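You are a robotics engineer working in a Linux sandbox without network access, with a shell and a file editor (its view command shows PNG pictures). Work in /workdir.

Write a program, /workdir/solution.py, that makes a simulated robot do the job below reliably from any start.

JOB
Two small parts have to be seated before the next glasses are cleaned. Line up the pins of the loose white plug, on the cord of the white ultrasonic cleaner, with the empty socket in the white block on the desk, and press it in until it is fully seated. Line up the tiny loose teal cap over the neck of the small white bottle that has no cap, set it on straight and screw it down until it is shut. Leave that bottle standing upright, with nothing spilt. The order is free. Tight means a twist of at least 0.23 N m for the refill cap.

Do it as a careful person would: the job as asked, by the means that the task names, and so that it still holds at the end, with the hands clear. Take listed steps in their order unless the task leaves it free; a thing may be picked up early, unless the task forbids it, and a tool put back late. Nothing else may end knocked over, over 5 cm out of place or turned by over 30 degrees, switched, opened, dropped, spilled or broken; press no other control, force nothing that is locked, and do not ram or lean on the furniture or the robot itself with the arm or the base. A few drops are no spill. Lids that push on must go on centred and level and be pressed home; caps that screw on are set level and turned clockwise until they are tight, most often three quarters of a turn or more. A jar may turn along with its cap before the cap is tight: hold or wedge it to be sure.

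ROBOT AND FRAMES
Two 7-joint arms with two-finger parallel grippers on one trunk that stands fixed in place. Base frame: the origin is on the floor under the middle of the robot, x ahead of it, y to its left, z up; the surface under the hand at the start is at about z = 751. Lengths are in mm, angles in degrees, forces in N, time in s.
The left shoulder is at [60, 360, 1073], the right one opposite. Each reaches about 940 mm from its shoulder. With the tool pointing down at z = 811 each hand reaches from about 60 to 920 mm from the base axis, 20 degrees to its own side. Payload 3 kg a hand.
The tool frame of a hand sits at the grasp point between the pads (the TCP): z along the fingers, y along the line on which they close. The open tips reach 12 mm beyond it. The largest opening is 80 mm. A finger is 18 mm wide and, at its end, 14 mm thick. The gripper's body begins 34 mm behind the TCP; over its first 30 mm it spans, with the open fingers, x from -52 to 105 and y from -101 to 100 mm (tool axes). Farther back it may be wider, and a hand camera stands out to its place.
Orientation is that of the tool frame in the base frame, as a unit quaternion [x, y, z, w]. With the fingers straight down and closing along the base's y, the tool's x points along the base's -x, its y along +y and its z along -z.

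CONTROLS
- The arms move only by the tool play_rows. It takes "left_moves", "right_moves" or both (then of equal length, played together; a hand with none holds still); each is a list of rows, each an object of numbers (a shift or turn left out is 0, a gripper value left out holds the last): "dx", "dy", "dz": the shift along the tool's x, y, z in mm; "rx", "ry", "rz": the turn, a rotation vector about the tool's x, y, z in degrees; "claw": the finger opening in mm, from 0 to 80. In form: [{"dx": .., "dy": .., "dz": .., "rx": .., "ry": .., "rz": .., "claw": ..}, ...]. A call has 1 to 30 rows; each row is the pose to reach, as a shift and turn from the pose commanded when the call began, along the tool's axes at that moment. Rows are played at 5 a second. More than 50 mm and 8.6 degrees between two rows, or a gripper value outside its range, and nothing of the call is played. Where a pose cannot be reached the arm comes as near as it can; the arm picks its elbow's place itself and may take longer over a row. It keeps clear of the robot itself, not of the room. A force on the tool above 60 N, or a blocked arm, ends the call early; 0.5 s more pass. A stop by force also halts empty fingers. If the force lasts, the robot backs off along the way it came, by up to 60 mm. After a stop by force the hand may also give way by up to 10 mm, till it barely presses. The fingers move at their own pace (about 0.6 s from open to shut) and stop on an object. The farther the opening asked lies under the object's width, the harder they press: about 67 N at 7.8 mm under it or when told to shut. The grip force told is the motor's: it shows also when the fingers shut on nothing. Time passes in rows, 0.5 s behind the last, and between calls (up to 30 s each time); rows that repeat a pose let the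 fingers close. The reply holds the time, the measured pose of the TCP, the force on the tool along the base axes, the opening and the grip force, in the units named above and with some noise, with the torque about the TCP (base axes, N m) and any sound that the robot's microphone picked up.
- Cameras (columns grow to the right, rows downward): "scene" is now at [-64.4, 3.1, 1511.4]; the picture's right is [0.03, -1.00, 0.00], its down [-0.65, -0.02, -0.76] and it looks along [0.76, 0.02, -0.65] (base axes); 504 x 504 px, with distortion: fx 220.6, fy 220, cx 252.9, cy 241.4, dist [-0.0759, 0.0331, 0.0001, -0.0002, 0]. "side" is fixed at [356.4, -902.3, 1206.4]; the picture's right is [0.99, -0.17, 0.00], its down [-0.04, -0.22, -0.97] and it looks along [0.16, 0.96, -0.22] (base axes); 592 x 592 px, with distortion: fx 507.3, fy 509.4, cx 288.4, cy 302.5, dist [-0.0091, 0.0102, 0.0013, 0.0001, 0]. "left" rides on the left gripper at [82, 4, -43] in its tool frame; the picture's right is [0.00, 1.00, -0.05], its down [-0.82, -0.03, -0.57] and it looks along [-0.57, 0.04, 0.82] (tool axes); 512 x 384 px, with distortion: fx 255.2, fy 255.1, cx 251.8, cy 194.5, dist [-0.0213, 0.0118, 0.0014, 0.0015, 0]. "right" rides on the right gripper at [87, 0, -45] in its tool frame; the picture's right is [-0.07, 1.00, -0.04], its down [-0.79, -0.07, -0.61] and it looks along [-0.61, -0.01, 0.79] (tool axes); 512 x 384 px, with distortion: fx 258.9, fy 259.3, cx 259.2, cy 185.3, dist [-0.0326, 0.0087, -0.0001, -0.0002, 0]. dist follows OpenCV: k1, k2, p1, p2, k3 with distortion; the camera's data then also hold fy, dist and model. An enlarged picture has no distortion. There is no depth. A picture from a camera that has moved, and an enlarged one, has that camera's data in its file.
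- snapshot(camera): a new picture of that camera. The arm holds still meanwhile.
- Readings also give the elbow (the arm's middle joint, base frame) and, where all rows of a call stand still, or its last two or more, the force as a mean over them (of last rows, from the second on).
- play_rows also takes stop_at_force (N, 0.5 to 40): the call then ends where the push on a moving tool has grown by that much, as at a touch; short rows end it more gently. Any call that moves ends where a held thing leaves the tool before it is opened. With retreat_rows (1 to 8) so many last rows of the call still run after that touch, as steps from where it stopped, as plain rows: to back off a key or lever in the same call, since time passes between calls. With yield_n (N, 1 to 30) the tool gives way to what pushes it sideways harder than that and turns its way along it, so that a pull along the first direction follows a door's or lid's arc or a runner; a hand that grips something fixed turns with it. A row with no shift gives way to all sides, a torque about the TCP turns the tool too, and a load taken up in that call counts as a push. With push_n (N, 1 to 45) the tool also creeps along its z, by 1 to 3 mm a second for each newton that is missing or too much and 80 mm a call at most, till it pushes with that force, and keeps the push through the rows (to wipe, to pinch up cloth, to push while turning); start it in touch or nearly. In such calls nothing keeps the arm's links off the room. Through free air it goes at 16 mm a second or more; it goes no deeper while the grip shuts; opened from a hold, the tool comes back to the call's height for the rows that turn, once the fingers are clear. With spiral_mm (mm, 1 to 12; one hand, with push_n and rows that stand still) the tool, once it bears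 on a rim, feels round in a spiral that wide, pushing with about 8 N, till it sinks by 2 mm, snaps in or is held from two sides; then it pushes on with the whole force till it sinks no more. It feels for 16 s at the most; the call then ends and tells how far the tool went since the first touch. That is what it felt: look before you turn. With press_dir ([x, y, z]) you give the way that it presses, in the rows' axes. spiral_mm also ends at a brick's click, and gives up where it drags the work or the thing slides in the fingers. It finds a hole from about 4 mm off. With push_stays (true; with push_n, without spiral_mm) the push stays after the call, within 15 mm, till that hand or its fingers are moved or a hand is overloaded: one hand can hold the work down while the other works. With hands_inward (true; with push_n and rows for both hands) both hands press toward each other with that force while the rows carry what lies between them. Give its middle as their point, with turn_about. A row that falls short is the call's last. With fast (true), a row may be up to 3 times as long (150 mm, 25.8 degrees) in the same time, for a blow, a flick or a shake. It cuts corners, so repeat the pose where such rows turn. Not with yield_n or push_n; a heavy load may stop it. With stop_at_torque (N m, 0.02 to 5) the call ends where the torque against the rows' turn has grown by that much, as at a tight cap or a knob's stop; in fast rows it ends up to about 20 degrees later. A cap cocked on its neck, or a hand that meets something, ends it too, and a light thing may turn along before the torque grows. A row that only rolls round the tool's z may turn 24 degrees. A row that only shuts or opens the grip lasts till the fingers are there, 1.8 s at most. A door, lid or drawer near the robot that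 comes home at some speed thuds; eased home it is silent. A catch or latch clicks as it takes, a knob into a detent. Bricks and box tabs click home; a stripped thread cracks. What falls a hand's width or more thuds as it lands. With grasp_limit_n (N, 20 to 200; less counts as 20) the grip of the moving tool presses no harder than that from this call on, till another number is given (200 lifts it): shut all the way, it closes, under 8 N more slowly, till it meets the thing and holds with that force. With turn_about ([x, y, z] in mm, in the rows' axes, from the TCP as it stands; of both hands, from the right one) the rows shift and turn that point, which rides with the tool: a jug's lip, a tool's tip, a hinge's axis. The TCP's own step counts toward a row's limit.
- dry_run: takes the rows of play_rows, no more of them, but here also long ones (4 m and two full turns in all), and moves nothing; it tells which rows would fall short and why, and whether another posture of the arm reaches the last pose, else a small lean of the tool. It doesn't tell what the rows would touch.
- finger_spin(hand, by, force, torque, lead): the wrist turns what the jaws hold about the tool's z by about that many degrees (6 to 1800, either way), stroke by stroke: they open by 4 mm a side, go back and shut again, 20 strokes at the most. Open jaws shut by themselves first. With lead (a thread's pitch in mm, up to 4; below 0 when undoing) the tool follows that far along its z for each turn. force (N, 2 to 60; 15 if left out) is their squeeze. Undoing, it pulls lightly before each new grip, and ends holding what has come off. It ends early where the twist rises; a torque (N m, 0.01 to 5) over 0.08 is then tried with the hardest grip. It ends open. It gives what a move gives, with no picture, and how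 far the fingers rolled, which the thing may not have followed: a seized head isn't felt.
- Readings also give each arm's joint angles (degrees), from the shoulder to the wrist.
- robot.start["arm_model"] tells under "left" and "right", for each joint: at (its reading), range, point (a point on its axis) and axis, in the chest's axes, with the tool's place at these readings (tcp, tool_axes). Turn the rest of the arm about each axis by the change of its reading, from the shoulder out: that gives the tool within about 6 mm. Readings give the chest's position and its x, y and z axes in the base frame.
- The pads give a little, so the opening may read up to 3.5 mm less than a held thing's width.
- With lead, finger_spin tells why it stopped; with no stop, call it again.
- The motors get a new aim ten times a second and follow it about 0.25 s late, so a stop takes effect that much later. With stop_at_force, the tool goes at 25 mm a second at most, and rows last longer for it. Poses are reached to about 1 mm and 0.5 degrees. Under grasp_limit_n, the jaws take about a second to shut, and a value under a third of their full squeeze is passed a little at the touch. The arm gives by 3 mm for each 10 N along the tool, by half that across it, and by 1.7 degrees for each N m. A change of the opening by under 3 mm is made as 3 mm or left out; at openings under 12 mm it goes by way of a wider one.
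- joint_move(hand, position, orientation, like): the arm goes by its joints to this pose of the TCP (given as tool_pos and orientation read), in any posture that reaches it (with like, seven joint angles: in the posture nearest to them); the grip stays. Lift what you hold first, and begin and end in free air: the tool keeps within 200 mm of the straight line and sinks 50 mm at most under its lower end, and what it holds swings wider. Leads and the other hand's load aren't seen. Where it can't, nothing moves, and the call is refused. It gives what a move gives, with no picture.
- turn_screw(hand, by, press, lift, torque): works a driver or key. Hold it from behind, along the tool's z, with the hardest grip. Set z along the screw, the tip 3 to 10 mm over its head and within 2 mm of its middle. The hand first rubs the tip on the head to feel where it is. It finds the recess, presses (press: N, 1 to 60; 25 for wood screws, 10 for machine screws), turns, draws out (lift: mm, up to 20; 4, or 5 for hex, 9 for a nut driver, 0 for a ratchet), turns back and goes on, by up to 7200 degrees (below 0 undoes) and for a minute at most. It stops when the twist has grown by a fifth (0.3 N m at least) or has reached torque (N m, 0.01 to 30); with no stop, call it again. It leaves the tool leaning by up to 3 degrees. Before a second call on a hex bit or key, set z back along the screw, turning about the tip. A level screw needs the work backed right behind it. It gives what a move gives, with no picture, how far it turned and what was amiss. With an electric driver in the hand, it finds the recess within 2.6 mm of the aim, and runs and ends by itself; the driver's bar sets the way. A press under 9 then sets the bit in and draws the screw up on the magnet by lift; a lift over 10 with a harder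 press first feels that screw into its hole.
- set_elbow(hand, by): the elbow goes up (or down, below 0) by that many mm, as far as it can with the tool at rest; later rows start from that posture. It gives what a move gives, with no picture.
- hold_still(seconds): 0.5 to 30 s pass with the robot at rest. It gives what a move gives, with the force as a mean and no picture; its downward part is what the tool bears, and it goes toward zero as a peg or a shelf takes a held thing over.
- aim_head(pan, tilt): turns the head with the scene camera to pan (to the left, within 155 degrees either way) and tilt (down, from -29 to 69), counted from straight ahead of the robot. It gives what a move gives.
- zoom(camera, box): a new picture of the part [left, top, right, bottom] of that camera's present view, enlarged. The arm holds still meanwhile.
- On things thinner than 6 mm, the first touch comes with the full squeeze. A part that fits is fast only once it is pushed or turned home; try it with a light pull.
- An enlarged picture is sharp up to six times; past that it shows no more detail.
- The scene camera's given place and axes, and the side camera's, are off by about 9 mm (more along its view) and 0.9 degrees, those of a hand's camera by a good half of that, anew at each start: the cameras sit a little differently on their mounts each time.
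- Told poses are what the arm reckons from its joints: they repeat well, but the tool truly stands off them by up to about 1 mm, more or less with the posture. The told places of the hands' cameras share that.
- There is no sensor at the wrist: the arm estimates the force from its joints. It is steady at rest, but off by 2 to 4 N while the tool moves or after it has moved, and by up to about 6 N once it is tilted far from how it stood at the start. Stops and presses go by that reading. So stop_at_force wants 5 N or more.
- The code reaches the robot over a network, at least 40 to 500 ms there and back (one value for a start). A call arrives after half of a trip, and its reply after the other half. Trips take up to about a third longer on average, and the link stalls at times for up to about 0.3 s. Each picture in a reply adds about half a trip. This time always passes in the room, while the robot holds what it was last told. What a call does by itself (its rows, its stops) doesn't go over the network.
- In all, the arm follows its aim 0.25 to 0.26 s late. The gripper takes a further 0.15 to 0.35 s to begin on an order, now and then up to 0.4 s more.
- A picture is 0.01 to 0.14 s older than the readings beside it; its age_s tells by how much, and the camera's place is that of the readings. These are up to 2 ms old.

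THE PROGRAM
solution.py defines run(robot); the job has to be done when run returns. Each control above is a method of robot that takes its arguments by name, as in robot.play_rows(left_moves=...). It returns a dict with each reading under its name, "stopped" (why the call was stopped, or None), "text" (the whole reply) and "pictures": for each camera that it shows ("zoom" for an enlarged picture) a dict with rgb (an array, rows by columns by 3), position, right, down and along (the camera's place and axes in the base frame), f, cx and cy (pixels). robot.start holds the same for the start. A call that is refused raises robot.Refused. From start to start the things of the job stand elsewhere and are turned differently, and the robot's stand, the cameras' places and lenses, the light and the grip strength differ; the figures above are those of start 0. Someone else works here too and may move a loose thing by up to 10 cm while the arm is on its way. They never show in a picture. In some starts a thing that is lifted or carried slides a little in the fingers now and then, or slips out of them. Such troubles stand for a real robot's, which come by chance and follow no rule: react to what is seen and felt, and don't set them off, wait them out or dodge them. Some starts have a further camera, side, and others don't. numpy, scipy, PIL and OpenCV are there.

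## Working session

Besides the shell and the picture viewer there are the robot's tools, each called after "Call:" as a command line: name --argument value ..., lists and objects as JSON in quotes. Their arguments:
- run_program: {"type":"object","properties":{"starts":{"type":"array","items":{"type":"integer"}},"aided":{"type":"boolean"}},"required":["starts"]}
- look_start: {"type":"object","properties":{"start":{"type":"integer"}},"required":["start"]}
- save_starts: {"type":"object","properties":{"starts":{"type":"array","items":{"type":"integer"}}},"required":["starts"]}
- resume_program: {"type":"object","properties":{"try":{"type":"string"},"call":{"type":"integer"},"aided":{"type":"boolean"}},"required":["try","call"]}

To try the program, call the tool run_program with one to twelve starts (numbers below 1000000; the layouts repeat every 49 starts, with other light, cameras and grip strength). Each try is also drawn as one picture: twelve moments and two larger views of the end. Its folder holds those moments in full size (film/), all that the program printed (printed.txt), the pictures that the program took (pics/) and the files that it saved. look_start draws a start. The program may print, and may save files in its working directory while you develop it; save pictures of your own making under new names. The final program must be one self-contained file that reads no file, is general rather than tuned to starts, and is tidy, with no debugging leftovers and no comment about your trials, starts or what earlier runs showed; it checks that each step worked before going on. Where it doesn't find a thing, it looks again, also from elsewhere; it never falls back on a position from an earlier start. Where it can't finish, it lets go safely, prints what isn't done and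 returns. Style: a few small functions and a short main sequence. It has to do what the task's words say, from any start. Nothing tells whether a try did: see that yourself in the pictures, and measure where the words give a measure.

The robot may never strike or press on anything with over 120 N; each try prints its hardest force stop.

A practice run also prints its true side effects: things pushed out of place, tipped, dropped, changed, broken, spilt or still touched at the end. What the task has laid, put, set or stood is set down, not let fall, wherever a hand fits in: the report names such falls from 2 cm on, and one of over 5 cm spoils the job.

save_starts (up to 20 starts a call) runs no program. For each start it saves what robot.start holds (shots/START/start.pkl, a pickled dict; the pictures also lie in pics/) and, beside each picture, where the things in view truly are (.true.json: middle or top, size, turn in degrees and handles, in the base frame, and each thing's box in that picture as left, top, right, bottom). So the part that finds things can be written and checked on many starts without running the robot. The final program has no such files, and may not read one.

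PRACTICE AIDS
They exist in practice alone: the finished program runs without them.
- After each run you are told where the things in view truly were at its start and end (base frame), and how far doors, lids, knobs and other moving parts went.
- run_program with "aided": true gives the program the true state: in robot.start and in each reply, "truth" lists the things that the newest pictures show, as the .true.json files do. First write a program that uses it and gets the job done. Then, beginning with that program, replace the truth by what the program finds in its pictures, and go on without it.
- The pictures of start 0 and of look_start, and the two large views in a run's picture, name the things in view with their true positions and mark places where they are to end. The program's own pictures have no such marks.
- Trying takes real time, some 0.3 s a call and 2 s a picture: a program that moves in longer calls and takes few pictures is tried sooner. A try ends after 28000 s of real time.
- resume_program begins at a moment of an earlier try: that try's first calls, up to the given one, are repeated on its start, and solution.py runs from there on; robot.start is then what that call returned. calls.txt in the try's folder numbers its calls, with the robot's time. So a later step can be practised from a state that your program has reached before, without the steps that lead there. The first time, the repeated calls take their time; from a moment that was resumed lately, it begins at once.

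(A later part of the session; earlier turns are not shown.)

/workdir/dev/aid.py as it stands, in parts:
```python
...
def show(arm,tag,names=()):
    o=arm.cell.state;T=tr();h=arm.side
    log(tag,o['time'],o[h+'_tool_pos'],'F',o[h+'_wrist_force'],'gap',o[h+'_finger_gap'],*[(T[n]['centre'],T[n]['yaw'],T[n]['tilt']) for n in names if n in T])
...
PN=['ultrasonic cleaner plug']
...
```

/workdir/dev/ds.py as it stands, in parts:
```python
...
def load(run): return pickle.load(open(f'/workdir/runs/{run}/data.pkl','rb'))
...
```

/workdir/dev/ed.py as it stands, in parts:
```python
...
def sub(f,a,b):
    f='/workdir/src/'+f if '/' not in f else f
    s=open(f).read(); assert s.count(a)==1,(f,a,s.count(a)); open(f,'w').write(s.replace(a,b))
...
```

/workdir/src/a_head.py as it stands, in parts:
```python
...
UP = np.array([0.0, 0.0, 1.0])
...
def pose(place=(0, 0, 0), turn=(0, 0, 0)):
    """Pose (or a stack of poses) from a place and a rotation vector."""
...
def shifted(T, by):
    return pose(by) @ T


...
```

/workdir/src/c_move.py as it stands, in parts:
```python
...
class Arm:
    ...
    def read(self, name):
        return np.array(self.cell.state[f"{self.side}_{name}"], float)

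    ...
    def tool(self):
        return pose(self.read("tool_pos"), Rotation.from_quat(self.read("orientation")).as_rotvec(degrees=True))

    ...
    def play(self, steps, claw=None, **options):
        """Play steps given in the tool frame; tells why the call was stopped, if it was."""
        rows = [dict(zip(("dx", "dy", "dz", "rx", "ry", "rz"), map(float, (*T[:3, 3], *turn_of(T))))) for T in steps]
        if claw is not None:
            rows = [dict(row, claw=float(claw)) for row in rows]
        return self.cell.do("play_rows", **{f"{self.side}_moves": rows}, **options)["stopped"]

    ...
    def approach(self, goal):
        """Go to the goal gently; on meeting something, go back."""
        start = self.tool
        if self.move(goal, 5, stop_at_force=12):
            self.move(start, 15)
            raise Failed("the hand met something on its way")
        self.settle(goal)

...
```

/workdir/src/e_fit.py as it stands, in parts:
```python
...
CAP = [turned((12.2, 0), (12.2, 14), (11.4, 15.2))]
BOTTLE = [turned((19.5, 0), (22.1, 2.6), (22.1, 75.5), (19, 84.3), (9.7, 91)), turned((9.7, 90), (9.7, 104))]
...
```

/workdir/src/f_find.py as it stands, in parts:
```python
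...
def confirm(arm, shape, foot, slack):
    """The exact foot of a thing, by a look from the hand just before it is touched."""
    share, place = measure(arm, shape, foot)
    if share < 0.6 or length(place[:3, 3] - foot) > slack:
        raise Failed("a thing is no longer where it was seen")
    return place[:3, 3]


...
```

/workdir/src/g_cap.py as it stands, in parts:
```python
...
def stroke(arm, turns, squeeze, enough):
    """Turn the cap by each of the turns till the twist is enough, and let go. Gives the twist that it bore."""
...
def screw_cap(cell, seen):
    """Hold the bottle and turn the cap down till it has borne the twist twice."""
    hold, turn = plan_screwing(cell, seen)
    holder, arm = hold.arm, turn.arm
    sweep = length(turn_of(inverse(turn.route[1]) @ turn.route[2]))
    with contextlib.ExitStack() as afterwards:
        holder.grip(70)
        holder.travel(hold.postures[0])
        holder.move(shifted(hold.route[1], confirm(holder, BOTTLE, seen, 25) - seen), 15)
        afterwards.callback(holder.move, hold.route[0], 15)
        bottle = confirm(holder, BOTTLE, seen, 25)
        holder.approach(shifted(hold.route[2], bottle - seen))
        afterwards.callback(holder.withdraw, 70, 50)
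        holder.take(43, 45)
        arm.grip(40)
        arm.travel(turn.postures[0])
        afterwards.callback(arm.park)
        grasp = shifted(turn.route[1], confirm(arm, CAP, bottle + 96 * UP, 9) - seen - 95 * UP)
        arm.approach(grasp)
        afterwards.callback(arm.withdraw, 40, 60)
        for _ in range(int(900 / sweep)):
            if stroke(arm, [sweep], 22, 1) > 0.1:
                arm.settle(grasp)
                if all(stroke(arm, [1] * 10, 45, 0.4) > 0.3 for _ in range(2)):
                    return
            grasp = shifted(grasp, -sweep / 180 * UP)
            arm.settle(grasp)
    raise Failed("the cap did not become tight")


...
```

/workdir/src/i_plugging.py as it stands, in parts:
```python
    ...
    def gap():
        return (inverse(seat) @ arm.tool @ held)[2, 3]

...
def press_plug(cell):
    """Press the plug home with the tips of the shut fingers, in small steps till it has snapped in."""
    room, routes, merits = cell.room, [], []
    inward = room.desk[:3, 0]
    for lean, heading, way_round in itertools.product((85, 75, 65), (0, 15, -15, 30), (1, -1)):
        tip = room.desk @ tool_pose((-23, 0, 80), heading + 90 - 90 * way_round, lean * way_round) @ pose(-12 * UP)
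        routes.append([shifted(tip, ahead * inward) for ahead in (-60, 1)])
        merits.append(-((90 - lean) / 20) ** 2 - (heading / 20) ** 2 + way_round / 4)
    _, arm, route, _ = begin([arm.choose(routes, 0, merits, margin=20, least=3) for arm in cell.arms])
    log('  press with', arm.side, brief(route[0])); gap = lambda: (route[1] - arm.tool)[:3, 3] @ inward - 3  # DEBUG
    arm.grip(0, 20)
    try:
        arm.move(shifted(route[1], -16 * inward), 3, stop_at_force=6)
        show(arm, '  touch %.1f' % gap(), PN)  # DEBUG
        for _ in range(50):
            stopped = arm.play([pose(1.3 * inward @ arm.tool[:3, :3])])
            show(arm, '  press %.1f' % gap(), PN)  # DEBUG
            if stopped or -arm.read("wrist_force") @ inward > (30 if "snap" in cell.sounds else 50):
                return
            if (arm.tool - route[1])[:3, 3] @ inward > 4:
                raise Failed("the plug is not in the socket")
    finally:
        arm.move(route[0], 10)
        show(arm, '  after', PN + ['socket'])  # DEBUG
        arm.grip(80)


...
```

```bash
cd /workdir && python -c "
import pickle
D=pickle.load(open('runs/090_start519/data.pkl','rb'))
for n in ('refill bottle','refill cap'):
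    last=None
    for t in D['truth'][n]:
        k=(tuple(t['centre']),t['yaw'],t['tilt'])
        if k!=last: print(n,k)
        last=k
print(D['truth']['refill cap'][-1]);print(D['truth']['refill bottle'][-1])
" | cut -c1-600 | awk 'NR<140 || 1' | head -330 | tr '\n' ';' | sed 's/refill //g' | cut -c1-9000; echo; for d in runs/089* runs/090*; do echo $d $(grep plan_screwing $d/log.txt | sed 's/.*Plan(\([0-9.]*\) \(left\|right\).*z\[\(.*\)\] h.* | Plan.*/\2 \3/' | awk '{print $1,$NF}' | tr '\n' ' ') maxgrip $(grep -o 'gap 4[0-4]\.[0-9] [0-9.]*' $d/long.txt | awk '{print $3}' | sort -n | tail -1) : $(grep ' stroke ' $d/log.txt | awk '{printf "%s%s ", $3, ($0 ~ /gap 45/ ? "*" : "")}' | cut -c1-200); done
```

```text
bottle ((427.0, 160.0, 801.0), 101.0, 0);bottle ((428.0, 162.0, 801.0), 101.0, 1);bottle ((429.0, 162.0, 801.0), 101.0, 0);bottle ((429.0, 162.0, 801.0), 104.0, 0);bottle ((429.0, 163.0, 801.0), 104.0, 0);bottle ((429.0, 162.0, 801.0), 104.0, 0);bottle ((429.0, 163.0, 801.0), 104.0, 0);bottle ((429.0, 162.0, 801.0), 104.0, 0);bottle ((429.0, 163.0, 801.0), 104.0, 0);bottle ((429.0, 162.0, 801.0), 104.0, 0);bottle ((429.0, 163.0, 801.0), 104.0, 0);bottle ((429.0, 162.0, 801.0), 104.0, 0);bottle ((429.0, 163.0, 801.0), 104.0, 0);bottle ((430.0, 163.0, 801.0), 104.0, 0);bottle ((429.0, 163.0, 801.0), 104.0, 0);bottle ((429.0, 162.0, 801.0), 104.0, 0);bottle ((429.0, 163.0, 801.0), 104.0, 0);bottle ((428.0, 164.0, 801.0), 105.0, 0);bottle ((429.0, 164.0, 801.0), 105.0, 0);bottle ((429.0, 163.0, 801.0), 105.0, 0);bottle ((429.0, 164.0, 801.0), 105.0, 0);bottle ((429.0, 163.0, 801.0), 105.0, 0);bottle ((429.0, 164.0, 801.0), 105.0, 0);bottle ((429.0, 163.0, 801.0), 105.0, 0);bottle ((429.0, 164.0, 801.0), 105.0, 0);bottle ((429.0, 163.0, 801.0), 105.0, 0);bottle ((429.0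, 163.0, 801.0), 104.0, 0);bottle ((428.0, 163.0, 801.0), 105.0, 0);bottle ((429.0, 163.0, 801.0), 105.0, 0);bottle ((428.0, 163.0, 801.0), 105.0, 0);bottle ((429.0, 163.0, 801.0), 105.0, 0);bottle ((429.0, 164.0, 801.0), 105.0, 0);bottle ((429.0, 163.0, 801.0), 105.0, 0);bottle ((429.0, 164.0, 801.0), 105.0, 0);bottle ((429.0, 163.0, 801.0), 105.0, 0);bottle ((429.0, 164.0, 801.0), 105.0, 0);bottle ((429.0, 163.0, 801.0), 105.0, 0);bottle ((429.0, 164.0, 801.0), 105.0, 0);bottle ((429.0, 163.0, 801.0), 105.0, 0);bottle ((429.0, 164.0, 801.0), 105.0, 0);bottle ((428.0, 164.0, 801.0), 104.0, 0);bottle ((429.0, 164.0, 801.0), 105.0, 0);bottle ((429.0, 163.0, 801.0), 105.0, 0);bottle ((429.0, 163.0, 801.0), 104.0, 0);bottle ((429.0, 164.0, 801.0), 104.0, 0);bottle ((429.0, 164.0, 801.0), 105.0, 0);bottle ((429.0, 164.0, 801.0), 104.0, 0);bottle ((429.0, 164.0, 801.0), 105.0, 0);bottle ((429.0, 163.0, 801.0), 105.0, 0);bottle ((429.0, 164.0, 801.0), 105.0, 0);bottle ((428.0, 164.0, 801.0), 104.0, 0);bottle ((429.0, 163.0, 801.0), 105.0, 0);bottle ((429.0, 164.0, 801.0), 105.0, 0);bottle ((429.0, 163.0, 801.0), 105.0, 0);bottle ((429.0, 163.0, 801.0), 104.0, 0);bottle ((429.0, 164.0, 801.0), 105.0, 0);bottle ((429.0, 163.0, 801.0), 105.0, 0);bottle ((429.0, 164.0, 801.0), 105.0, 0);bottle ((429.0, 164.0, 801.0), 104.0, 0);bottle ((429.0, 163.0, 801.0), 105.0, 0);bottle ((429.0, 164.0, 801.0), 105.0, 0);bottle ((429.0, 163.0, 801.0), 105.0, 0);bottle ((429.0, 164.0, 801.0), 105.0, 0);bottle ((429.0, 163.0, 801.0), 105.0, 0);bottle ((429.0, 164.0, 801.0), 105.0, 0);bottle ((429.0, 163.0, 801.0), 104.0, 0);bottle ((429.0, 164.0, 801.0), 104.0, 0);bottle ((429.0, 164.0, 801.0), 105.0, 0);bottle ((429.0, 164.0, 801.0), 104.0, 0);bottle ((429.0, 163.0, 801.0), 105.0, 0);bottle ((429.0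, 164.0, 801.0), 105.0, 0);bottle ((429.0, 163.0, 801.0), 104.0, 0);bottle ((429.0, 163.0, 801.0), 105.0, 0);bottle ((429.0, 164.0, 801.0), 105.0, 0);bottle ((429.0, 164.0, 801.0), 104.0, 0);bottle ((429.0, 163.0, 801.0), 105.0, 0);bottle ((429.0, 164.0, 801.0), 105.0, 0);bottle ((429.0, 163.0, 801.0), 105.0, 0);bottle ((429.0, 163.0, 801.0), 104.0, 0);bottle ((429.0, 164.0, 801.0), 104.0, 0);bottle ((429.0, 164.0, 801.0), 105.0, 0);bottle ((429.0, 164.0, 801.0), 104.0, 0);bottle ((429.0, 163.0, 801.0), 105.0, 0);bottle ((429.0, 164.0, 801.0), 105.0, 0);bottle ((429.0, 163.0, 801.0), 104.0, 0);bottle ((429.0, 163.0, 801.0), 105.0, 0);bottle ((429.0, 164.0, 801.0), 105.0, 0);bottle ((429.0, 164.0, 801.0), 104.0, 0);bottle ((429.0, 164.0, 801.0), 105.0, 0);bottle ((429.0, 164.0, 801.0), 104.0, 0);bottle ((429.0, 163.0, 801.0), 105.0, 0);bottle ((429.0, 164.0, 801.0), 105.0, 0);bottle ((428.0, 163.0, 801.0), 104.0, 0);bottle ((429.0, 164.0, 801.0), 105.0, 0);bottle ((429.0, 163.0, 801.0), 104.0, 0);bottle ((429.0, 164.0, 801.0), 104.0, 0);bottle ((429.0, 164.0, 801.0), 105.0, 0);bottle ((429.0, 164.0, 801.0), 104.0, 0);bottle ((429.0, 164.0, 801.0), 105.0, 0);bottle ((429.0, 163.0, 801.0), 105.0, 0);bottle ((429.0, 164.0, 801.0), 105.0, 0);bottle ((429.0, 163.0, 801.0), 105.0, 0);bottle ((429.0, 164.0, 801.0), 105.0, 0);bottle ((429.0, 164.0, 801.0), 104.0, 0);bottle ((429.0, 163.0, 801.0), 104.0, 0);bottle ((429.0, 164.0, 801.0), 104.0, 0);bottle ((429.0, 164.0, 801.0), 105.0, 0);bottle ((429.0, 163.0, 801.0), 105.0, 0);bottle ((429.0, 164.0, 801.0), 105.0, 0);bottle ((428.0, 164.0, 801.0), 105.0, 0);bottle ((429.0, 163.0, 801.0), 105.0, 0);bottle ((429.0, 164.0, 801.0), 105.0, 0);bottle ((429.0, 164.0, 801.0), 104.0, 0);bottle ((429.0, 163.0, 801.0), 104.0, 0);bottle ((429.0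, 164.0, 801.0), 104.0, 0);bottle ((429.0, 163.0, 801.0), 104.0, 0);bottle ((429.0, 164.0, 801.0), 104.0, 0);bottle ((429.0, 164.0, 801.0), 105.0, 0);bottle ((429.0, 164.0, 801.0), 104.0, 0);bottle ((429.0, 163.0, 801.0), 104.0, 0);bottle ((429.0, 163.0, 801.0), 105.0, 0);bottle ((429.0, 164.0, 801.0), 105.0, 0);bottle ((429.0, 164.0, 801.0), 104.0, 0);bottle ((429.0, 164.0, 801.0), 105.0, 0);bottle ((429.0, 163.0, 801.0), 105.0, 0);bottle ((429.0, 164.0, 801.0), 104.0, 0);bottle ((429.0, 163.0, 801.0), 104.0, 0);bottle ((429.0, 164.0, 801.0), 104.0, 0);bottle ((429.0, 164.0, 801.0), 105.0, 0);bottle ((429.0, 164.0, 801.0), 104.0, 0);bottle ((429.0, 163.0, 801.0), 104.0, 0);bottle ((429.0, 163.0, 801.0), 105.0, 0);bottle ((429.0, 164.0, 801.0), 105.0, 0);bottle ((429.0, 163.0, 801.0), 104.0, 0);bottle ((429.0, 164.0, 801.0), 105.0, 0);bottle ((429.0, 164.0, 801.0), 104.0, 0);bottle ((429.0, 163.0, 801.0), 105.0, 0);bottle ((429.0, 164.0, 801.0), 105.0, 0);bottle ((429.0, 163.0, 801.0), 105.0, 0);bottle ((433.0, 161.0, 801.0), 104.0, 1);bottle ((429.0, 163.0, 801.0), 105.0, 1);bottle ((429.0, 164.0, 801.0), 105.0, 1);bottle ((433.0, 162.0, 801.0), 104.0, 1);bottle ((429.0, 163.0, 801.0), 105.0, 1);bottle ((429.0, 163.0, 801.0), 104.0, 1);bottle ((429.0, 163.0, 801.0), 105.0, 1);bottle ((433.0, 161.0, 801.0), 104.0, 2);bottle ((429.0, 164.0, 801.0), 105.0, 2);bottle ((429.0, 163.0, 801.0), 105.0, 2);bottle ((429.0, 163.0, 802.0), 105.0, 2);bottle ((432.0, 161.0, 801.0), 104.0, 2);bottle ((429.0, 164.0, 801.0), 105.0, 2);bottle ((429.0, 163.0, 801.0), 105.0, 2);bottle ((429.0, 163.0, 801.0), 104.0, 2);bottle ((429.0, 163.0, 801.0), 105.0, 2);bottle ((429.0, 163.0, 801.0), 104.0, 2);bottle ((429.0, 163.0, 801.0), 104.0, 1);bottle ((429.0, 163.0, 801.0), 105.0, 1);bottle ((429.0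, 163.0, 801.0), 104.0, 1);bottle ((429.0, 164.0, 801.0), 105.0, 1);bottle ((429.0, 163.0, 801.0), 105.0, 1);bottle ((429.0, 164.0, 801.0), 105.0, 1);bottle ((428.0, 163.0, 801.0), 105.0, 0);cap ((426.0, -6.0, 756.0), -47.0, 0);cap ((425.0, -6.0, 756.0), -46.0, 0);cap ((425.0, -6.0, 880.0), -47.0, 0);cap ((423.0, 160.0, 890.0), -47.0, 0);cap ((424.0, 155.0, 869.0), -46.0, 18);cap ((424.0, 155.0, 870.0), -46.0, 18);cap ((425.0, 155.0, 869.0), -46.0, 18);cap ((425.0, 156.0, 869.0), -46.0, 18);cap ((429.0, 163.0, 857.0), -47.0, 0);cap ((429.0, 162.0, 853.0), -47.0, 0);cap ((429.0, 162.0, 853.0), -44.0, 0);cap ((429.0, 163.0, 853.0), -44.0, 0);cap ((429.0, 163.0, 853.0), -43.0, 0);cap ((429.0, 162.0, 852.0), -103.0, 0);cap ((429.0, 163.0, 852.0), -102.0, 0);cap ((429.0, 163.0, 852.0), -101.0, 0);cap ((429.0, 163.0, 852.0), -161.0, 0);cap ((429.0, 163.0, 852.0), -162.0, 0);cap ((429.0, 163.0, 852.0), -161.0, 0);cap ((429.0, 162.0, 851.0), 138.0, 0);cap ((429.0, 163.0, 851.0), 138.0, 0);cap ((429.0, 163.0, 851.0), 78.0, 0);cap ((429.0, 163.0, 851.0), 77.0, 0);cap ((429.0, 163.0, 851.0), 78.0, 0);cap ((429.0, 162.0, 850.0), 17.0, 0);cap ((429.0, 163.0, 850.0), 16.0, 0);cap ((429.0, 163.0, 850.0), -44.0, 0);cap ((429.0, 163.0, 850.0), -46.0, 0);cap ((429.0, 163.0, 849.0), -106.0, 0);cap ((429.0, 163.0, 849.0), -166.0, 0);cap ((429.0, 162.0, 848.0), 136.0, 0);cap ((429.0, 163.0, 848.0), 137.0, 0);cap ((429.0, 163.0, 848.0), 136.0, 0);cap ((429.0, 162.0, 848.0), 136.0, 0);cap ((429.0, 163.0, 848.0), 136.0, 0);cap ((429.0, 162.0, 848.0), 136.0, 0);cap ((428.0, 162.0, 848.0), 136.0, 0);cap ((429.0, 163.0, 848.0), 136.0, 0);cap ((429.0, 163.0, 848.0), 137.0, 0);cap ((429.0, 163.0, 848.0), 136.0, 0);cap ((429.0, 163.0, 848.0), 137.0, 0);cap ((429.0, 163.0, 848.0), 136.0, 0);cap ((429.0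, 163.0, 848.0), 137.0, 0);cap ((429.0, 163.0, 848.0), 136.0, 0);cap ((429.0, 163.0, 848.0), 137.0, 0);cap ((429.0, 163.0, 848.0), 136.0, 0);cap ((429.0, 163.0, 848.0), 137.0, 0);cap ((429.0, 163.0, 848.0), 136.0, 0);cap ((428.0, 163.0, 848.0), 136.0, 0);cap ((429.0, 163.0, 848.0), 136.0, 0);cap ((428.0, 163.0, 848.0), 136.0, 0);cap ((429.0, 163.0, 848.0), 136.0, 0);cap ((429.0, 163.0, 848.0), 137.0, 0);cap ((429.0, 163.0, 848.0), 136.0, 0);cap ((429.0, 163.0, 848.0), 137.0, 0);cap ((429.0, 163.0, 848.0), 136.0, 0);cap ((430.0, 163.0, 848.0), 136.0, 0);cap ((429.0, 163.0, 848.0), 136.0, 0);cap ((429.0, 163.0, 848.0), 137.0, 0);cap ((428.0, 164.0, 848.0), 137.0, 0);cap ((429.0, 164.0, 848.0), 137.0

runs/089_start492 right -0.34 maxgrip 33.6 : 0.00 -0.06 -0.10 0.00 -0.03 -0.08 -0.02 0.00 0.02 0.29 0.42* 0.44*
runs/089_start493 left -0.34 maxgrip 44.3 : -0.05 -0.02 -0.08 -0.08 -0.03 0.00 -0.03 -0.05 0.07 0.42 0.48* 0.50*
runs/089_start494 right -0.34 maxgrip 30.9 : -0.21 0.02 -0.06 -0.01 0.00 -0.04 0.04 -0.05 -0.02 0.20 0.41* 0.28* 0.22 0.54* 0.42*
runs/089_start495 right -0.34 maxgrip 42.7 : -0.01 -0.03 0.02 -0.01 0.11 -0.01* -0.02 -0.01 -0.01 0.27 0.39* 0.55*
runs/089_start496 right -0.34 maxgrip 35.2 : 0.04 0.01 0.01 -0.01 -0.03 -0.06 -0.02 0.01 0.02 0.20 0.43* 0.47*
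runs/089_start497 right -0.34 maxgrip 21.3 : -0.27 0.00 -0.12 0.02 -0.13 -0.02 0.01 -0.02 0.04 0.38 0.27* 0.32 0.28* 0.45 0.51* 0.44*
runs/089_start500 right -0.34 maxgrip 23.1 : -0.19 -0.05 -0.06 0.00 -0.15 -0.19 0.01 -0.03 0.40 0.28* 0.30 0.18* 0.25 0.30* 0.42 0.42* 0.20* 0.42 0.20* 0.32 0.47* 0.46*
runs/089_start501 left -0.34 maxgrip 31.5 : 0.01 -0.03 -0.03 0.04 -0.09 0.01 0.01 0.00 -0.02 0.29 0.55* 0.40*
runs/089_start502 right -0.34 maxgrip 29.2 : -0.08 -0.01 0.03 -0.03 0.02 -0.04 -0.05 -0.09 0.00 -0.09 -0.04 0.01 0.00 0.10 0.02* -0.07 0.02 -0.05 0.43 0.46* 0.35*
runs/089_start504 right -0.34 maxgrip 49.5 : -0.04 -0.03 -0.05 -0.01 0.04 -0.04 -0.05 -0.19 -0.06 0.09 0.12 0.25* 0.06 0.19 0.12* 0.14 0.35* 0.57*
runs/089_start505 right -0.34 maxgrip 49.6 : -0.29 0.00 -0.03 0.00 0.03 -0.08 -0.01 -0.02 0.01 0.14 0.47* 0.59*
runs/089_start506 left -0.34 maxgrip 68.4 : -0.01 0.03 -0.15 -0.04 0.06 -0.02 -0.04 -0.08 0.04 0.16 0.61* 0.43*
runs/090_start509 right -0.34 maxgrip 32.6 : 0.02 -0.05 0.00 -0.22 -0.01 -0.10 -0.14 0.02 0.02 0.35 0.45* 0.44*
runs/090_start511 right -0.1 maxgrip 39.8 : 0.01 -0.02 0.03 -0.05 0.10 0.04 0.03 -0.06 0.18 0.42* 0.61*
runs/090_start514 right -0.21 maxgrip 67.0 : 0.05 -0.03 0.03 -0.13 0.01 -0.02 -0.09 0.03 -0.26 0.31 0.46* 0.46*
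runs/090_start516 right -0.34 maxgrip 50.0 : 0.00 0.06 -0.02 -0.04 0.02 -0.08 0.01 0.00 0.07 0.16 0.46* 0.41*
runs/090_start519 right -0.34 right -0.34 right -0.21 maxgrip 30.3 : -0.04 -0.26 -0.04 0.04 -0.02 -0.24 -0.03 0.00 0.11 0.05* -0.01 0.06 0.05 0.18 0.14* 0.21 0.11* 0.15 0.07* 0.10 0.11 0.21* 0.24 0.11* 0.10 0.13* 0.10 0.15 0.14* 0.16 0.14* 0.24 0.11* 0.14 0.14* 0.15 0.
runs/090_start520 right -0.34 maxgrip 31.8 : 0.05 -0.07 -0.02 -0.22 0.06 -0.03 0.04 0.05 0.12 0.50* 0.49*
runs/090_start521 right -0.34 maxgrip 40.3 : 0.06 -0.14 -0.10 0.03 -0.04 -0.05 -0.19 -0.11 0.57 0.44* 0.31*
runs/090_start524 right -0.34 maxgrip 34.1 : -0.12 -0.05 0.05 0.02 -0.27 -0.07 -0.04 0.00 0.20 0.52* 0.38*
runs/090_start525 right -0.34 maxgrip 38.3 : 0.00 0.03 -0.20 -0.13 -0.13 -0.05 0.20 -0.02* 0.05 0.39 0.47* 0.55*
runs/090_start528 right -0.34 maxgrip 26.0 : -0.03 -0.01 -0.10 -0.01 -0.04 -0.08 -0.01 -0.02 -0.10 0.65 0.48* 0.51*
runs/090_start530 left -0.34 maxgrip 32.3 : 0.02 -0.05 0.00 -0.01 -0.04 0.04 -0.07 0.02 0.16 0.43* 0.51*
runs/090_start531 right -0.34 maxgrip 22.8 : -0.09 -0.02 -0.05 -0.04 0.04 -0.09 -0.05 -0.06 0.02 0.17 0.42* 0.34*
```

```bash
cd /workdir && for d in runs/090_start519 runs/090_start520 runs/090_start509 runs/089_start504 runs/089_start500 runs/089_start497; do echo $d; grep plan_screwing $d/log.txt | cut -c1-330;  grep -oE 'play_ [lr] .* gap 2[2-6]\.[0-9] [0-9.]*' $d/long.txt | awk '{printf "%s:%s/%d ", $2,$(NF-1),$NF}' | cut -c1-900; echo; done; python -c "
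import pickle
D=pickle.load(open('runs/090_start519/data.pkl','rb'))
print(D['truth']['refill cap'][-1]);print(D['truth']['refill bottle'][-1])
print([t['yaw'] for t in D['truth']['refill cap'][-90:]])
"; for d in runs/0[5-8]*; do if grep -q 'gap 45' $d/log.txt 2>/dev/null; then echo $d $(grep ' stroke ' $d/log.txt | grep 'gap 45' | awk '{printf "%s ", $3}' | cut -c1-100); fi; done | grep -v 089_
```

```text
runs/090_start519
#232 plan_screwing Plan(2.48 right [ 67.  30.   8. 120. -95.  68. -32.] [421.5 161.9 799.7] z[ 0.94 -0.   -0.34] h-0) | Plan(3.95 left [ -0.  24.   4. 124.  41.  85.  25.] [424.3 161.9 856.6] z[-0.85  0.23 -0.47] h165)  
#418 plan_screwing Plan(2.60 right [  78.   22.  -13.  133. -135.   48.  -15.] [422.  161.5 799.7] z[ 0.81  0.47 -0.34] h30) | Plan(4.10 left [ -2.  11.   2. 144.  64.  71.  25.] [424.4 162.9 856.6] z[-0.85 -0.23 -0.47] h-165)  
#711 plan_screwing Plan(2.51 right [  80.   24.  -12.  136. -136.   60.  -11.] [422.3 162.4 806.3] z[ 0.85  0.49 -0.21] h30) | Plan(4.68 left [  5.  19.   4. 125.  32.  79.  26.] [424.8 163.9 856.6] z[-0.69  0.32 -0.64] h155)  
r:24.2/30 r:24.2/30 r:24.2/30 r:24.2/30 r:24.2/29 r:24.2/30 r:24.2/29 r:24.2/29 r:24.2/29 l:25.0/18 l:25.0/18 l:24.8/17 l:24.8/17 l:24.8/17 l:24.8/17 l:24.6/17 l:24.6/17 l:24.8/17 l:24.8/17 l:24.8/18 l:24.8/18 l:24.6/17 l:24.6/17 l:24.6/18 l:24.6/16 l:25.0/17 l:24.8/17 l:24.5/30 l:24.5/30 l:24.5/30 l:24.5/30 l:24.5/30 l:24.3/30 l:24.3/29 l:24.3/29 l:24.3/29 l:24.3/30 l:24.3/30 l:24.6/19 l:24.8/17 l:24.8/17 l:24.8/17 l:24.8/17 l:24.8/17 l:24.8/18 l:24.8/18 l:24.5/30 l:24.5/29 l:24.5/29 l:24.5/29 l:24.5/29 l:24.5/30 l:24.3/30 l:24.5/30 l:24.3/30 l:24.3/29 l:24.3/30 l:25.0/17 l:25.0/18 l:24.6/29 l:24.6/29 l:24.6/29 l:24.6/30 l:24.5/30 l:24.5/30 l:24.5/29 l:24.3/29 l:24.3/29 l:24.3/30 l:24.3/30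 l:25.0/17 l:25.0/17 l:24.6/29 l:24.6/30 l:24.6/30 l:24.6/30 l:24.5/30 l:24.5/29 l:24.5/29 l:24.3/30 l:24.3/29 l:24.3/30 l:24.3/30 l:24.8/17 l:25.0/18 l:25.0/17 l:25.0/18 l:24.6/30 l:24.6/30 l:24.6/30 

runs/090_start520
#367 plan_screwing Plan(2.56 right [ 11.  25.  19. 129.  88.  60.  29.] [439.2  86.4 806.9] z[-0.24  0.91 -0.34] h105) | Plan(3.28 left [ 10.  -0.   9. 159. 117.  50.  21.] [438.4  89.1 863.9] z[-0.57 -0.68 -0.47] h-130)  
r:24.5/31 r:24.5/32 r:24.5/31 r:24.5/32 r:24.5/32 r:24.5/32 r:24.5/32 r:24.5/31 r:24.5/31 l:24.8/18 l:24.8/19 l:24.8/19 l:24.8/18 l:24.8/18 l:24.8/18 l:24.8/18 l:24.8/19 l:24.8/19 l:24.8/19 l:24.8/19 l:24.8/18 l:24.8/18 l:24.8/19 l:24.8/19 l:24.8/18 l:24.8/18 l:24.8/18 l:24.5/32 l:24.5/32 l:24.5/32 l:24.5/32 l:24.5/32 l:24.5/30 l:24.5/32 l:24.5/31 l:24.4/32 l:24.4/32 l:24.4/31 l:24.4/32 

runs/090_start509
#243 plan_screwing Plan(2.49 right [ 64.  28.  13. 124. -96.  71. -31.] [402.8 147.8 805.2] z[ 0.94 -0.   -0.34] h-0) | Plan(3.98 left [  2.  28.  10. 115.  28.  92.  24.] [405.7 147.8 862.2] z[-0.72  0.51 -0.47] h145)  
r:24.8/31 r:24.8/31 r:24.8/32 r:24.8/31 r:24.8/31 r:24.8/32 r:24.8/31 r:24.8/32 r:24.8/32 r:24.8/32 r:24.8/32 r:24.8/31 r:24.8/31 r:24.8/31 r:24.8/32 r:24.8/31 l:24.5/19 l:24.5/18 l:24.5/18 l:24.5/19 l:24.5/18 l:24.5/18 l:24.5/18 l:24.5/18 l:24.5/18 l:24.5/19 l:24.5/18 l:24.5/19 l:24.5/18 l:24.5/18 l:24.5/19 l:24.5/19 l:24.5/18 l:24.5/18 l:24.5/18 l:24.5/19 l:24.2/32 l:24.2/31 l:24.2/32 l:24.2/31 l:24.5/31 l:24.5/31 l:24.5/32 l:24.5/31 

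runs/089_start504
#228 plan_screwing Plan(2.49 right [  5.  44.  36. 107.  95.  36.  31.] [549.3 188.2 791.6] z[ 0.    0.94 -0.34] h90) | Plan(3.45 left [  3.   8.   4. 144.  95.  40.  37.] [549.3 191.  848.6] z[-0.44 -0.63 -0.64] h-125)  
l:24.5/49 l:24.5/50 l:24.5/49 l:24.5/49 l:24.5/49 l:24.5/50 l:24.5/50 l:24.5/50 l:24.5/50 l:24.8/19 l:24.8/19 l:24.8/17 l:24.8/18 l:24.8/17 l:24.8/18 l:24.8/18 l:24.8/18 l:24.8/17 l:24.8/18 l:24.5/18 l:24.8/19 l:24.8/18 l:24.8/19 l:24.8/18 l:24.8/18 l:24.8/18 l:24.5/20 l:24.5/18 l:24.8/18 l:24.8/18 l:24.8/20 l:24.2/50 l:24.2/49 l:24.2/49 l:24.8/19 l:24.8/19 l:24.8/18 l:25.0/21 l:24.5/49 l:24.5/50 l:24.5/50 l:24.2/50 l:24.2/50 l:24.2/50 l:24.2/50 l:24.0/49 l:24.0/50 l:24.0/49 l:24.0/50 l:24.8/18 l:25.0/21 l:24.2/50 l:24.2/50 l:24.2/50 l:24.2/50 l:24.2/50 l:24.2/50 l:24.2/49 l:24.2/49 l:24.0/49 l:24.0/49 l:24.0/50 l:24.0/49 l:24.0/50 l:24.0/50 l:24.0/50 

runs/089_start500
#290 plan_screwing Plan(2.49 right [ 10.  25.  22. 133. 108.  52.  21.] [458.2  92.1 793.4] z[ 0.    0.94 -0.34] h90) | Plan(3.00 left [ 13.   0.  13. 154. 118.  33.  30.] [458.2  94.9 850.3] z[-0.44 -0.63 -0.64] h-125)  
r:24.7/22 r:24.7/23 r:24.2/22 r:24.2/22 r:24.2/23 r:24.2/23 r:24.2/22 r:24.2/23 r:24.2/23 l:24.7/23 l:24.7/23 l:24.4/23 l:24.4/23 l:24.4/22 l:24.4/22 l:24.4/22 l:24.4/23 l:24.2/23 l:24.2/23 l:24.2/23 l:24.2/23 l:24.4/23 l:24.4/23 l:24.2/22 l:24.2/22 l:24.2/22 l:24.4/23 l:24.4/22 l:24.4/22 l:24.4/22 l:24.4/22 l:24.4/22 l:24.4/22 l:24.4/22 l:24.4/22 l:24.4/23 l:24.4/23 l:24.7/23 l:24.4/23 l:24.4/23 l:24.4/23 l:24.4/23 l:24.4/23 l:24.4/23 l:24.7/23 l:24.4/23 l:24.4/23 l:24.4/22 l:24.4/22 l:24.4/23 l:24.4/23 l:24.7/22 l:24.7/23 l:24.7/23 l:24.7/23 l:24.4/23 l:24.4/22 l:24.4/22 l:24.4/23 l:24.4/24 l:24.4/23 l:24.7/22 l:24.7/22 l:24.4/22 l:24.4/23 l:24.4/23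 l:24.4/23 l:24.4/23 l:24.7/22 l:24.7/22 l:24.7/22 l:24.7/22 

runs/089_start497
#286 plan_screwing Plan(2.52 right [ 45.  32.  28. 122. -91.  83. -31.] [443.7  87.  802.9] z[ 0.91 -0.24 -0.34] h-15) | Plan(3.93 left [  4.  34.  12. 106.  34.  90.  31.] [446.4  86.2 859.9] z[-0.76  0.44 -0.47] h150)  
l:23.1/22 r:24.5/21 r:24.5/21 r:24.5/22 r:24.5/21 r:24.5/22 r:24.5/22 r:24.5/21 r:24.5/22 r:24.5/21 l:24.5/22 l:24.5/21 l:24.5/22 l:24.5/22 l:24.5/21 l:24.5/21 l:24.5/21 l:24.5/21 l:24.5/22 l:24.5/22 l:24.5/21 l:24.5/22 l:24.5/21 l:24.5/22 l:24.5/22 l:24.5/22 l:24.5/21 l:24.5/22 l:24.5/22 l:24.5/22 l:24.5/22 l:24.5/22 l:24.5/22 l:24.5/22 l:24.5/21 l:24.5/21 l:24.5/22 l:24.5/21 l:24.5/21 l:24.1/22 l:24.5/21 l:24.5/22 l:24.5/22 l:24.5/22 l:24.8/21 l:24.8/22 l:24.5/22 l:24.5/21 

{'name': 'refill cap', 'centre': [428.0, 163.0, 848.0], 'size': [26.0, 26.0, 15.0], 'yaw': 137.0, 'tilt': 0, 'foot_top_z': [841.0, 856.0]}
{'name': 'refill bottle', 'centre': [428.0, 163.0, 801.0], 'size': [44.0, 44.0, 104.0], 'yaw': 105.0, 'tilt': 0, 'foot_top_z': [749.0, 853.0]}
[137.0, 137.0, 137.0, 137.0, 137.0, 137.0, 137.0, 137.0, 137.0, 137.0, 137.0, 137.0, 137.0, 137.0, 137.0, 137.0, 137.0, 137.0, 137.0, 137.0, 137.0, 137.0, 137.0, 137.0, 137.0, 137.0, 137.0, 137.0, 137.0, 137.0, 137.0, 137.0, 137.0, 137.0, 136.0, 136.0, 136.0, 136.0, 136.0, 136.0, 135.0, 136.0, 136.0, 135.0, 137.0, 137.0, 137.0, 137.0, 136.0, 137.0, 137.0, 137.0, 137.0, 137.0, 137.0, 136.0, 139.0, 139.0, 139.0, 139.0, 139.0, 139.0, 138.0, 137.0, 136.0, 136.0, 136.0, 136.0, 136.0, 135.0, 135.0, 137.0, 137.0, 136.0, 136.0, 135.0, 135.0, 137.0, 137.0, 137.0, 137.0, 137.0, 137.0, 137.0, 137.0, 137.0, 137.0, 137.0, 137.0, 137.0]
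runs/054_start201 0.58 0.59
runs/054_start202 0.37 0.42
runs/054_start203 0.66 0.53
runs/054_start204 0.05 0.55 0.41
runs/054_start206 0.43 0.53
runs/055_start106 0.49 0.46
runs/055_start133 0.50 0.36
runs/055_start134 0.41 0.40
runs/055_start198 0.42 0.53
runs/056_start207 0.47 0.46
runs/056_start208 0.40 0.36
runs/056_start210 0.49 0.44
runs/056_start211 0.46 0.49
runs/056_start212 0.30 0.43
runs/056_start213 0.46 0.44
runs/056_start215 0.38 0.35
runs/056_start217 0.34 0.29 0.37 0.42
runs/070_start294 0.43 0.40
runs/070_start295 0.51 0.29 0.42 0.52
runs/070_start297 0.41 0.65
runs/070_start298 0.52 0.36
runs/070_start303 0.46 0.37
runs/070_start307 0.28 0.38 0.37
runs/070_start309 0.38 0.45
runs/070_start311 0.45 0.45
runs/071_start307 0.45 0.42
runs/071_start312 0.49 0.34
runs/071_start314 0.52 0.49
runs/071_start319 0.41 0.48
runs/071_start322 0.48 0.53
runs/071_start326 0.25 0.37 0.22 0.31 0.42
runs/071_start331 0.39 0.27 0.23 0.05 0.48 0.30
runs/071_start337 0.46 0.30 0.41 0.50
runs/075_start356 0.41 0.46
runs/075_start365 0.29 0.33 0.36
runs/075_start366 0.45 0.53
runs/075_start367 0.40 0.40
runs/075_start369 0.45 0.41
runs/075_start370 0.32 0.54
runs/075_start371 0.39 0.32
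runs/075_start372 0.52 0.37
runs/075_start373 0.42 0.41
runs/075_start374 0.42 0.48
runs/081_start376 0.32 0.19 0.33 0.35
runs/081_start377 0.37 0.49
runs/081_start378 0.29 0.39 0.42
runs/081_start379 0.45 0.39
runs/081_start381 0.34 0.46
runs/081_start382 0.53 0.44
runs/081_start383 0.46 0.30 0.58 0.40
runs/081_start384 0.02 0.53 0.39
runs/081_start385 0.41 0.47
runs/081_start405 0.61 0.39
runs/081_start417 0.58 0.46
runs/081_start420 0.63 0.42
```

```bash
cd /workdir && for s in 090_start521 090_start520 090_start514; do grep -E "^  (press|after|touch)|snap" runs/$s/log.txt | tail -16 | cut -c1-210; grep NOTE runs/$s/log.txt; done
```

```text
  press 5.7 255.1 [860.2, -163.5, 835.5] F [-4.6, 2.0, 3.6] gap 0.0 ([894.0, -163.0, 835.0], -88.0, 88)
  press 5.7 256.1 [860.3, -163.6, 835.5] F [-9.2, 1.4, 4.5] gap 0.0 ([894.0, -163.0, 835.0], -88.0, 88)
  press 5.4 257.1 [860.5, -163.5, 835.8] F [-11.7, 0.9, 4.3] gap 0.0 ([894.0, -163.0, 835.0], -88.0, 87)
  press 5.2 258.1 [860.7, -163.4, 835.9] F [-14.8, 0.6, 4.7] gap 0.0 ([894.0, -163.0, 835.0], -89.0, 87)
  press 4.8 259.0 [861.1, -163.3, 835.9] F [-16.2, 0.9, 5.2] gap 0.0 ([895.0, -163.0, 835.0], -89.0, 87)
  press 4.0 260.0 [861.9, -163.2, 835.3] F [-17.8, 0.6, 4.2] gap 0.0 ([896.0, -163.0, 835.0], -89.0, 89)
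  press 3.6 261.0 [862.3, -163.1, 835.1] F [-19.1, -0.1, 6.0] gap 0.0 ([896.0, -163.0, 835.0], -89.0, 89)
  press 3.2 262.0 [862.7, -163.2, 835.3] F [-22.0, -0.7, 4.7] gap 0.0 ([897.0, -163.0, 835.0], -89.0, 89)
  press 2.8 263.0 [863.1, -162.7, 834.9] F [-24.3, -0.9, 6.5] gap 0.0 ([897.0, -163.0, 835.0], -90.0, 89)
  press 1.8 264.0 [864.1, -162.9, 835.0] F [-26.4, -0.1, 6.1] gap 0.0 ([898.0, -163.0, 835.0], -89.0, 89)
  press 1.7 264.9 [864.2, -162.9, 835.0] F [-28.7, -1.5, 6.2] gap 0.0 ([898.0, -163.0, 835.0], -89.0, 89)
  press 1.7 265.9 [864.2, -162.9, 835.0] F [-31.7, -2.0, 7.1] gap 0.0 ([898.0, -163.0, 835.0], -89.0, 89)
  press -0.3 266.9 [866.2, -162.7, 834.9] F [-30.9, -1.2, 7.3] gap 0.0 ([900.0, -163.0, 835.0], -90.0, 89)
   #164 play_ r 267.9 [867.3, -162.7, 834.7] F [-32.5, -0.6, 8.4] Tz 0.04 -0.2 gap 0.0 34.5 [  43.   68.  -37.   75. -147.   34.   10.]  ['heard: snap']
  press -1.4 267.9 [867.3, -162.7, 834.7] F [-32.5, -0.6, 8.4] gap 0.0 ([901.0, -163.0, 835.0], -89.0, 89)
  after 270.1 [817.7, -165.8, 837.1] F [-0.9, 1.3, 3.6] gap 0.0 ([901.0, -163.0, 835.0], -89.0, 89) ([916.0, -162.0, 835.0], -88.0, 90)
NOTE CAP [ 0.  0. 47.] PLUG [-15.  -1.   0.]
  press 8.3 423.7 [844.9, -241.6, 837.3] F [-2.8, 1.9, 1.4] gap 0.0 ([881.0, -247.0, 836.0], -96.0, 89)
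  press 7.2 424.5 [846.0, -241.2, 837.0] F [-5.2, 1.8, 2.4] gap 0.0 ([881.0, -247.0, 836.0], -96.0, 90)
  press 7.0 425.3 [846.2, -241.2, 836.8] F [-7.0, 1.1, 2.7] gap 0.0 ([881.0, -247.0, 836.0], -96.0, 90)
  press 6.3 426.1 [846.9, -241.3, 836.4] F [-9.8, 0.2, 2.9] gap 0.0 ([882.0, -247.0, 835.0], -96.0, 90)
  press 5.2 426.9 [848.0, -241.8, 836.4] F [-9.9, 1.7, 4.1] gap 0.0 ([882.0, -247.0, 835.0], -96.0, 90)
  press 5.1 427.8 [848.1, -241.8, 836.4] F [-11.7, 0.5, 3.3] gap 0.0 ([882.0, -247.0, 835.0], -96.0, 90)
  press 4.2 428.6 [849.0, -241.7, 836.3] F [-18.1, 0.3, 6.0] gap 0.0 ([883.0, -247.0, 835.0], -96.0, 90)
  press 4.1 429.4 [849.1, -241.8, 836.3] F [-19.3, 0.8, 4.7] gap 0.0 ([883.0, -247.0, 835.0], -96.0, 90)
  press 2.2 430.3 [851.0, -242.2, 836.4] F [-18.0, -0.6, 5.5] gap 0.0 ([885.0, -247.0, 835.0], -96.0, 90)
   #301 play_ r 431.1 [852.1, -242.2, 836.4] F [-18.8, -0.1, 4.1] Tz 0.03 0.08 gap 0.0 15.7 [  40.   63.  -35.   83. -122.   38.  -11.]  ['heard: snap']
  press 1.1 431.1 [852.1, -242.2, 836.4] F [-18.8, -0.1, 4.1] gap 0.0 ([886.0, -248.0, 835.0], -96.0, 90)
  press 0.4 432.0 [852.8, -242.4, 836.8] F [-20.7, -0.3, 5.9] gap 0.0 ([887.0, -248.0, 836.0], -96.0, 90)
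  press 0.4 432.9 [852.8, -242.4, 836.8] F [-22.4, -0.5, 6.1] gap 0.0 ([887.0, -248.0, 836.0], -96.0, 90)
  press 0.2 433.7 [853.0, -242.4, 836.8] F [-28.6, -1.1, 7.3] gap 0.0 ([887.0, -248.0, 836.0], -96.0, 90)
  press 0.2 434.5 [853.0, -242.4, 836.8] F [-31.9, -1.4, 8.0] gap 0.0 ([887.0, -248.0, 836.0], -96.0, 90)
  after 436.5 [806.6, -239.6, 837.1] F [2.5, -0.8, 0.4] gap 0.0 ([887.0, -248.0, 836.0], -96.0, 90) ([901.0, -249.0, 836.0], -94.0, 90)
NOTE CAP [ 0.  0. 47.] PLUG [-14.   1.   0.]
  press 9.5 516.2 [839.0, -222.8, 838.6] F [-8.3, 0.5, -0.1] gap 0.0 ([875.0, -225.0, 835.0], -95.0, 89)
  press 9.3 517.1 [839.3, -222.2, 838.9] F [-9.4, 0.5, -0.5] gap 0.0 ([875.0, -225.0, 835.0], -95.0, 89)
  press 8.8 518.0 [839.8, -221.9, 838.4] F [-11.9, 1.4, -0.2] gap 0.0 ([876.0, -225.0, 835.0], -95.0, 89)
  press 8.3 519.0 [840.3, -221.6, 837.8] F [-14.0, 1.9, -0.2] gap 0.0 ([876.0, -225.0, 835.0], -96.0, 89)
  press 7.7 519.9 [840.9, -221.8, 837.4] F [-15.9, 1.8, -0.5] gap 0.0 ([877.0, -225.0, 835.0], -96.0, 89)
  press 7.1 520.8 [841.6, -221.3, 837.5] F [-18.1, 2.6, -0.6] gap 0.0 ([877.0, -225.0, 835.0], -96.0, 89)
  press 7.0 521.7 [841.7, -220.9, 837.6] F [-19.1, 2.6, -0.9] gap 0.0 ([877.0, -225.0, 835.0], -96.0, 89)
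   #320 play_ r 522.6 [845.0, -221.9, 837.7] F [-16.4, 3.1, -1.0] Tz 0.28 0.03 gap 0.0 8.4 [  15.   53.   -7.   80. -142.   20.  -24.]  ['heard: snap']
  press 3.6 522.6 [845.0, -221.9, 837.7] F [-16.4, 3.1, -1.0] gap 0.0 ([881.0, -226.0, 835.0], -96.0, 89)
  press 3.4 523.6 [845.3, -221.5, 837.9] F [-19.0, 3.0, -1.7] gap 0.0 ([881.0, -226.0, 835.0], -95.0, 90)
  press 3.1 524.5 [845.6, -221.1, 836.6] F [-21.5, 3.5, -1.7] gap 0.0 ([881.0, -226.0, 835.0], -95.0, 90)
  press 3.0 525.4 [845.8, -220.5, 837.2] F [-23.4, 3.1, -1.5] gap 0.0 ([881.0, -226.0, 835.0], -95.0, 90)
  press 3.3 526.4 [845.5, -220.4, 836.5] F [-27.1, 3.4, -2.7] gap 0.0 ([881.0, -226.0, 835.0], -95.0, 90)
  press 3.2 527.3 [845.6, -220.0, 836.0] F [-28.8, 3.1, -2.7] gap 0.0 ([881.0, -226.0, 835.0], -95.0, 90)
  press 3.3 528.2 [845.6, -219.4, 835.5] F [-33.7, 4.2, -2.3] gap 0.0 ([881.0, -226.0, 835.0], -95.0, 90)
  after 530.3 [804.4, -224.6, 842.8] F [2.1, -0.4, -1.7] gap 0.0 ([881.0, -226.0, 835.0], -95.0, 90) ([894.0, -227.0, 835.0], -95.0, 90)
NOTE CAP [ 0.  0. 47.] PLUG [-13.   1.   0.]
```

```bash
cd /workdir && cat dev/ed.py && python - <<'E'
exec(open('dev/ed.py').read())
sub('i_plugging','''        for _ in range(50):
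            stopped = arm.play([pose(1.3 * inward @ arm.tool[:3, :3])])
            show(arm, '  press %.1f' % gap(), PN)  # DEBUG
            if stopped or -arm.read("wrist_force") @ inward > (30 if "snap" in cell.sounds else 50):
                return
''','''        enough = 52
        for _ in range(60):
            stopped = arm.play([pose(1.3 * inward @ arm.tool[:3, :3])])
            show(arm, '  press %.1f' % gap(), PN)  # DEBUG
            force = -arm.read("wrist_force") @ inward
            if "snap" in cell.sounds:
                enough = np.clip(force + 11, 30, enough)
            if stopped or force > enough:
                return
''')
sub('i_plugging','in small steps till it has snapped in.','in small steps till it has snapped in and gives no more.')
sub('g_cap','if all(stroke(arm, [1] * 10, 45, 0.4) > 0.3 for _ in range(2)):','if all(stroke(arm, [1] * degrees, 45, 0.38) > 0.28 for degrees in (32, 10)):')
sub('g_cap','''        bottle = confirm(holder, BOTTLE, seen, 25)
        holder.approach(shifted(hold.route[2], bottle - seen))
''','''        aside = (confirm(holder, BOTTLE, seen, 25) - seen) * (1, 1, 0)
        holder.approach(shifted(hold.route[2], aside))
''')
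sub('g_cap','confirm(arm, CAP, bottle + 96 * UP, 9)','confirm(arm, CAP, seen + aside + 95 * UP, 9)')
E
diff -r src src_bak_090; cat dev/t10.py
```

```text
import re
def sub(f,a,b):
    f='/workdir/src/'+f if '/' not in f else f
    s=open(f).read(); assert s.count(a)==1,(f,a,s.count(a)); open(f,'w').write(s.replace(a,b))
def func(f,name,new):
    f='/workdir/src/'+f if '/' not in f else f
    s=open(f).read(); i=s.index('def %s('%name); m=re.compile(r'\n\n\n(?=\S)|\n*\Z').search(s,i); open(f,'w').write(s[:i]+new.strip('\n')+s[m.start():])

def drop(f,name):
    f='/workdir/src/'+f; s=open(f).read(); i=s.index('def %s('%name); m=re.compile(r'\n\n\n(?=\S)').search(s,i); open(f,'w').write(s[:i]+s[m.end():])
def run(robot):
    cell=Cell(robot)
    attempt(lambda: persist(survey,cell,2) and persist(shut_bottle,cell,4))
    attempt(cell.park)
    cell.view(cell.room.at(-400,200,40),380); T=tr()
    if T: log('NOTE CAP',np.subtract(T['refill cap']['centre'],T['refill bottle']['centre']))
    finish(cell)Traceback (most recent call last):
  File "<stdin>", line 2, in <module>
  File "<string>", line 4, in sub
FileNotFoundError: [Errno 2] No such file or directory: '/workdir/src/i_plugging'
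```

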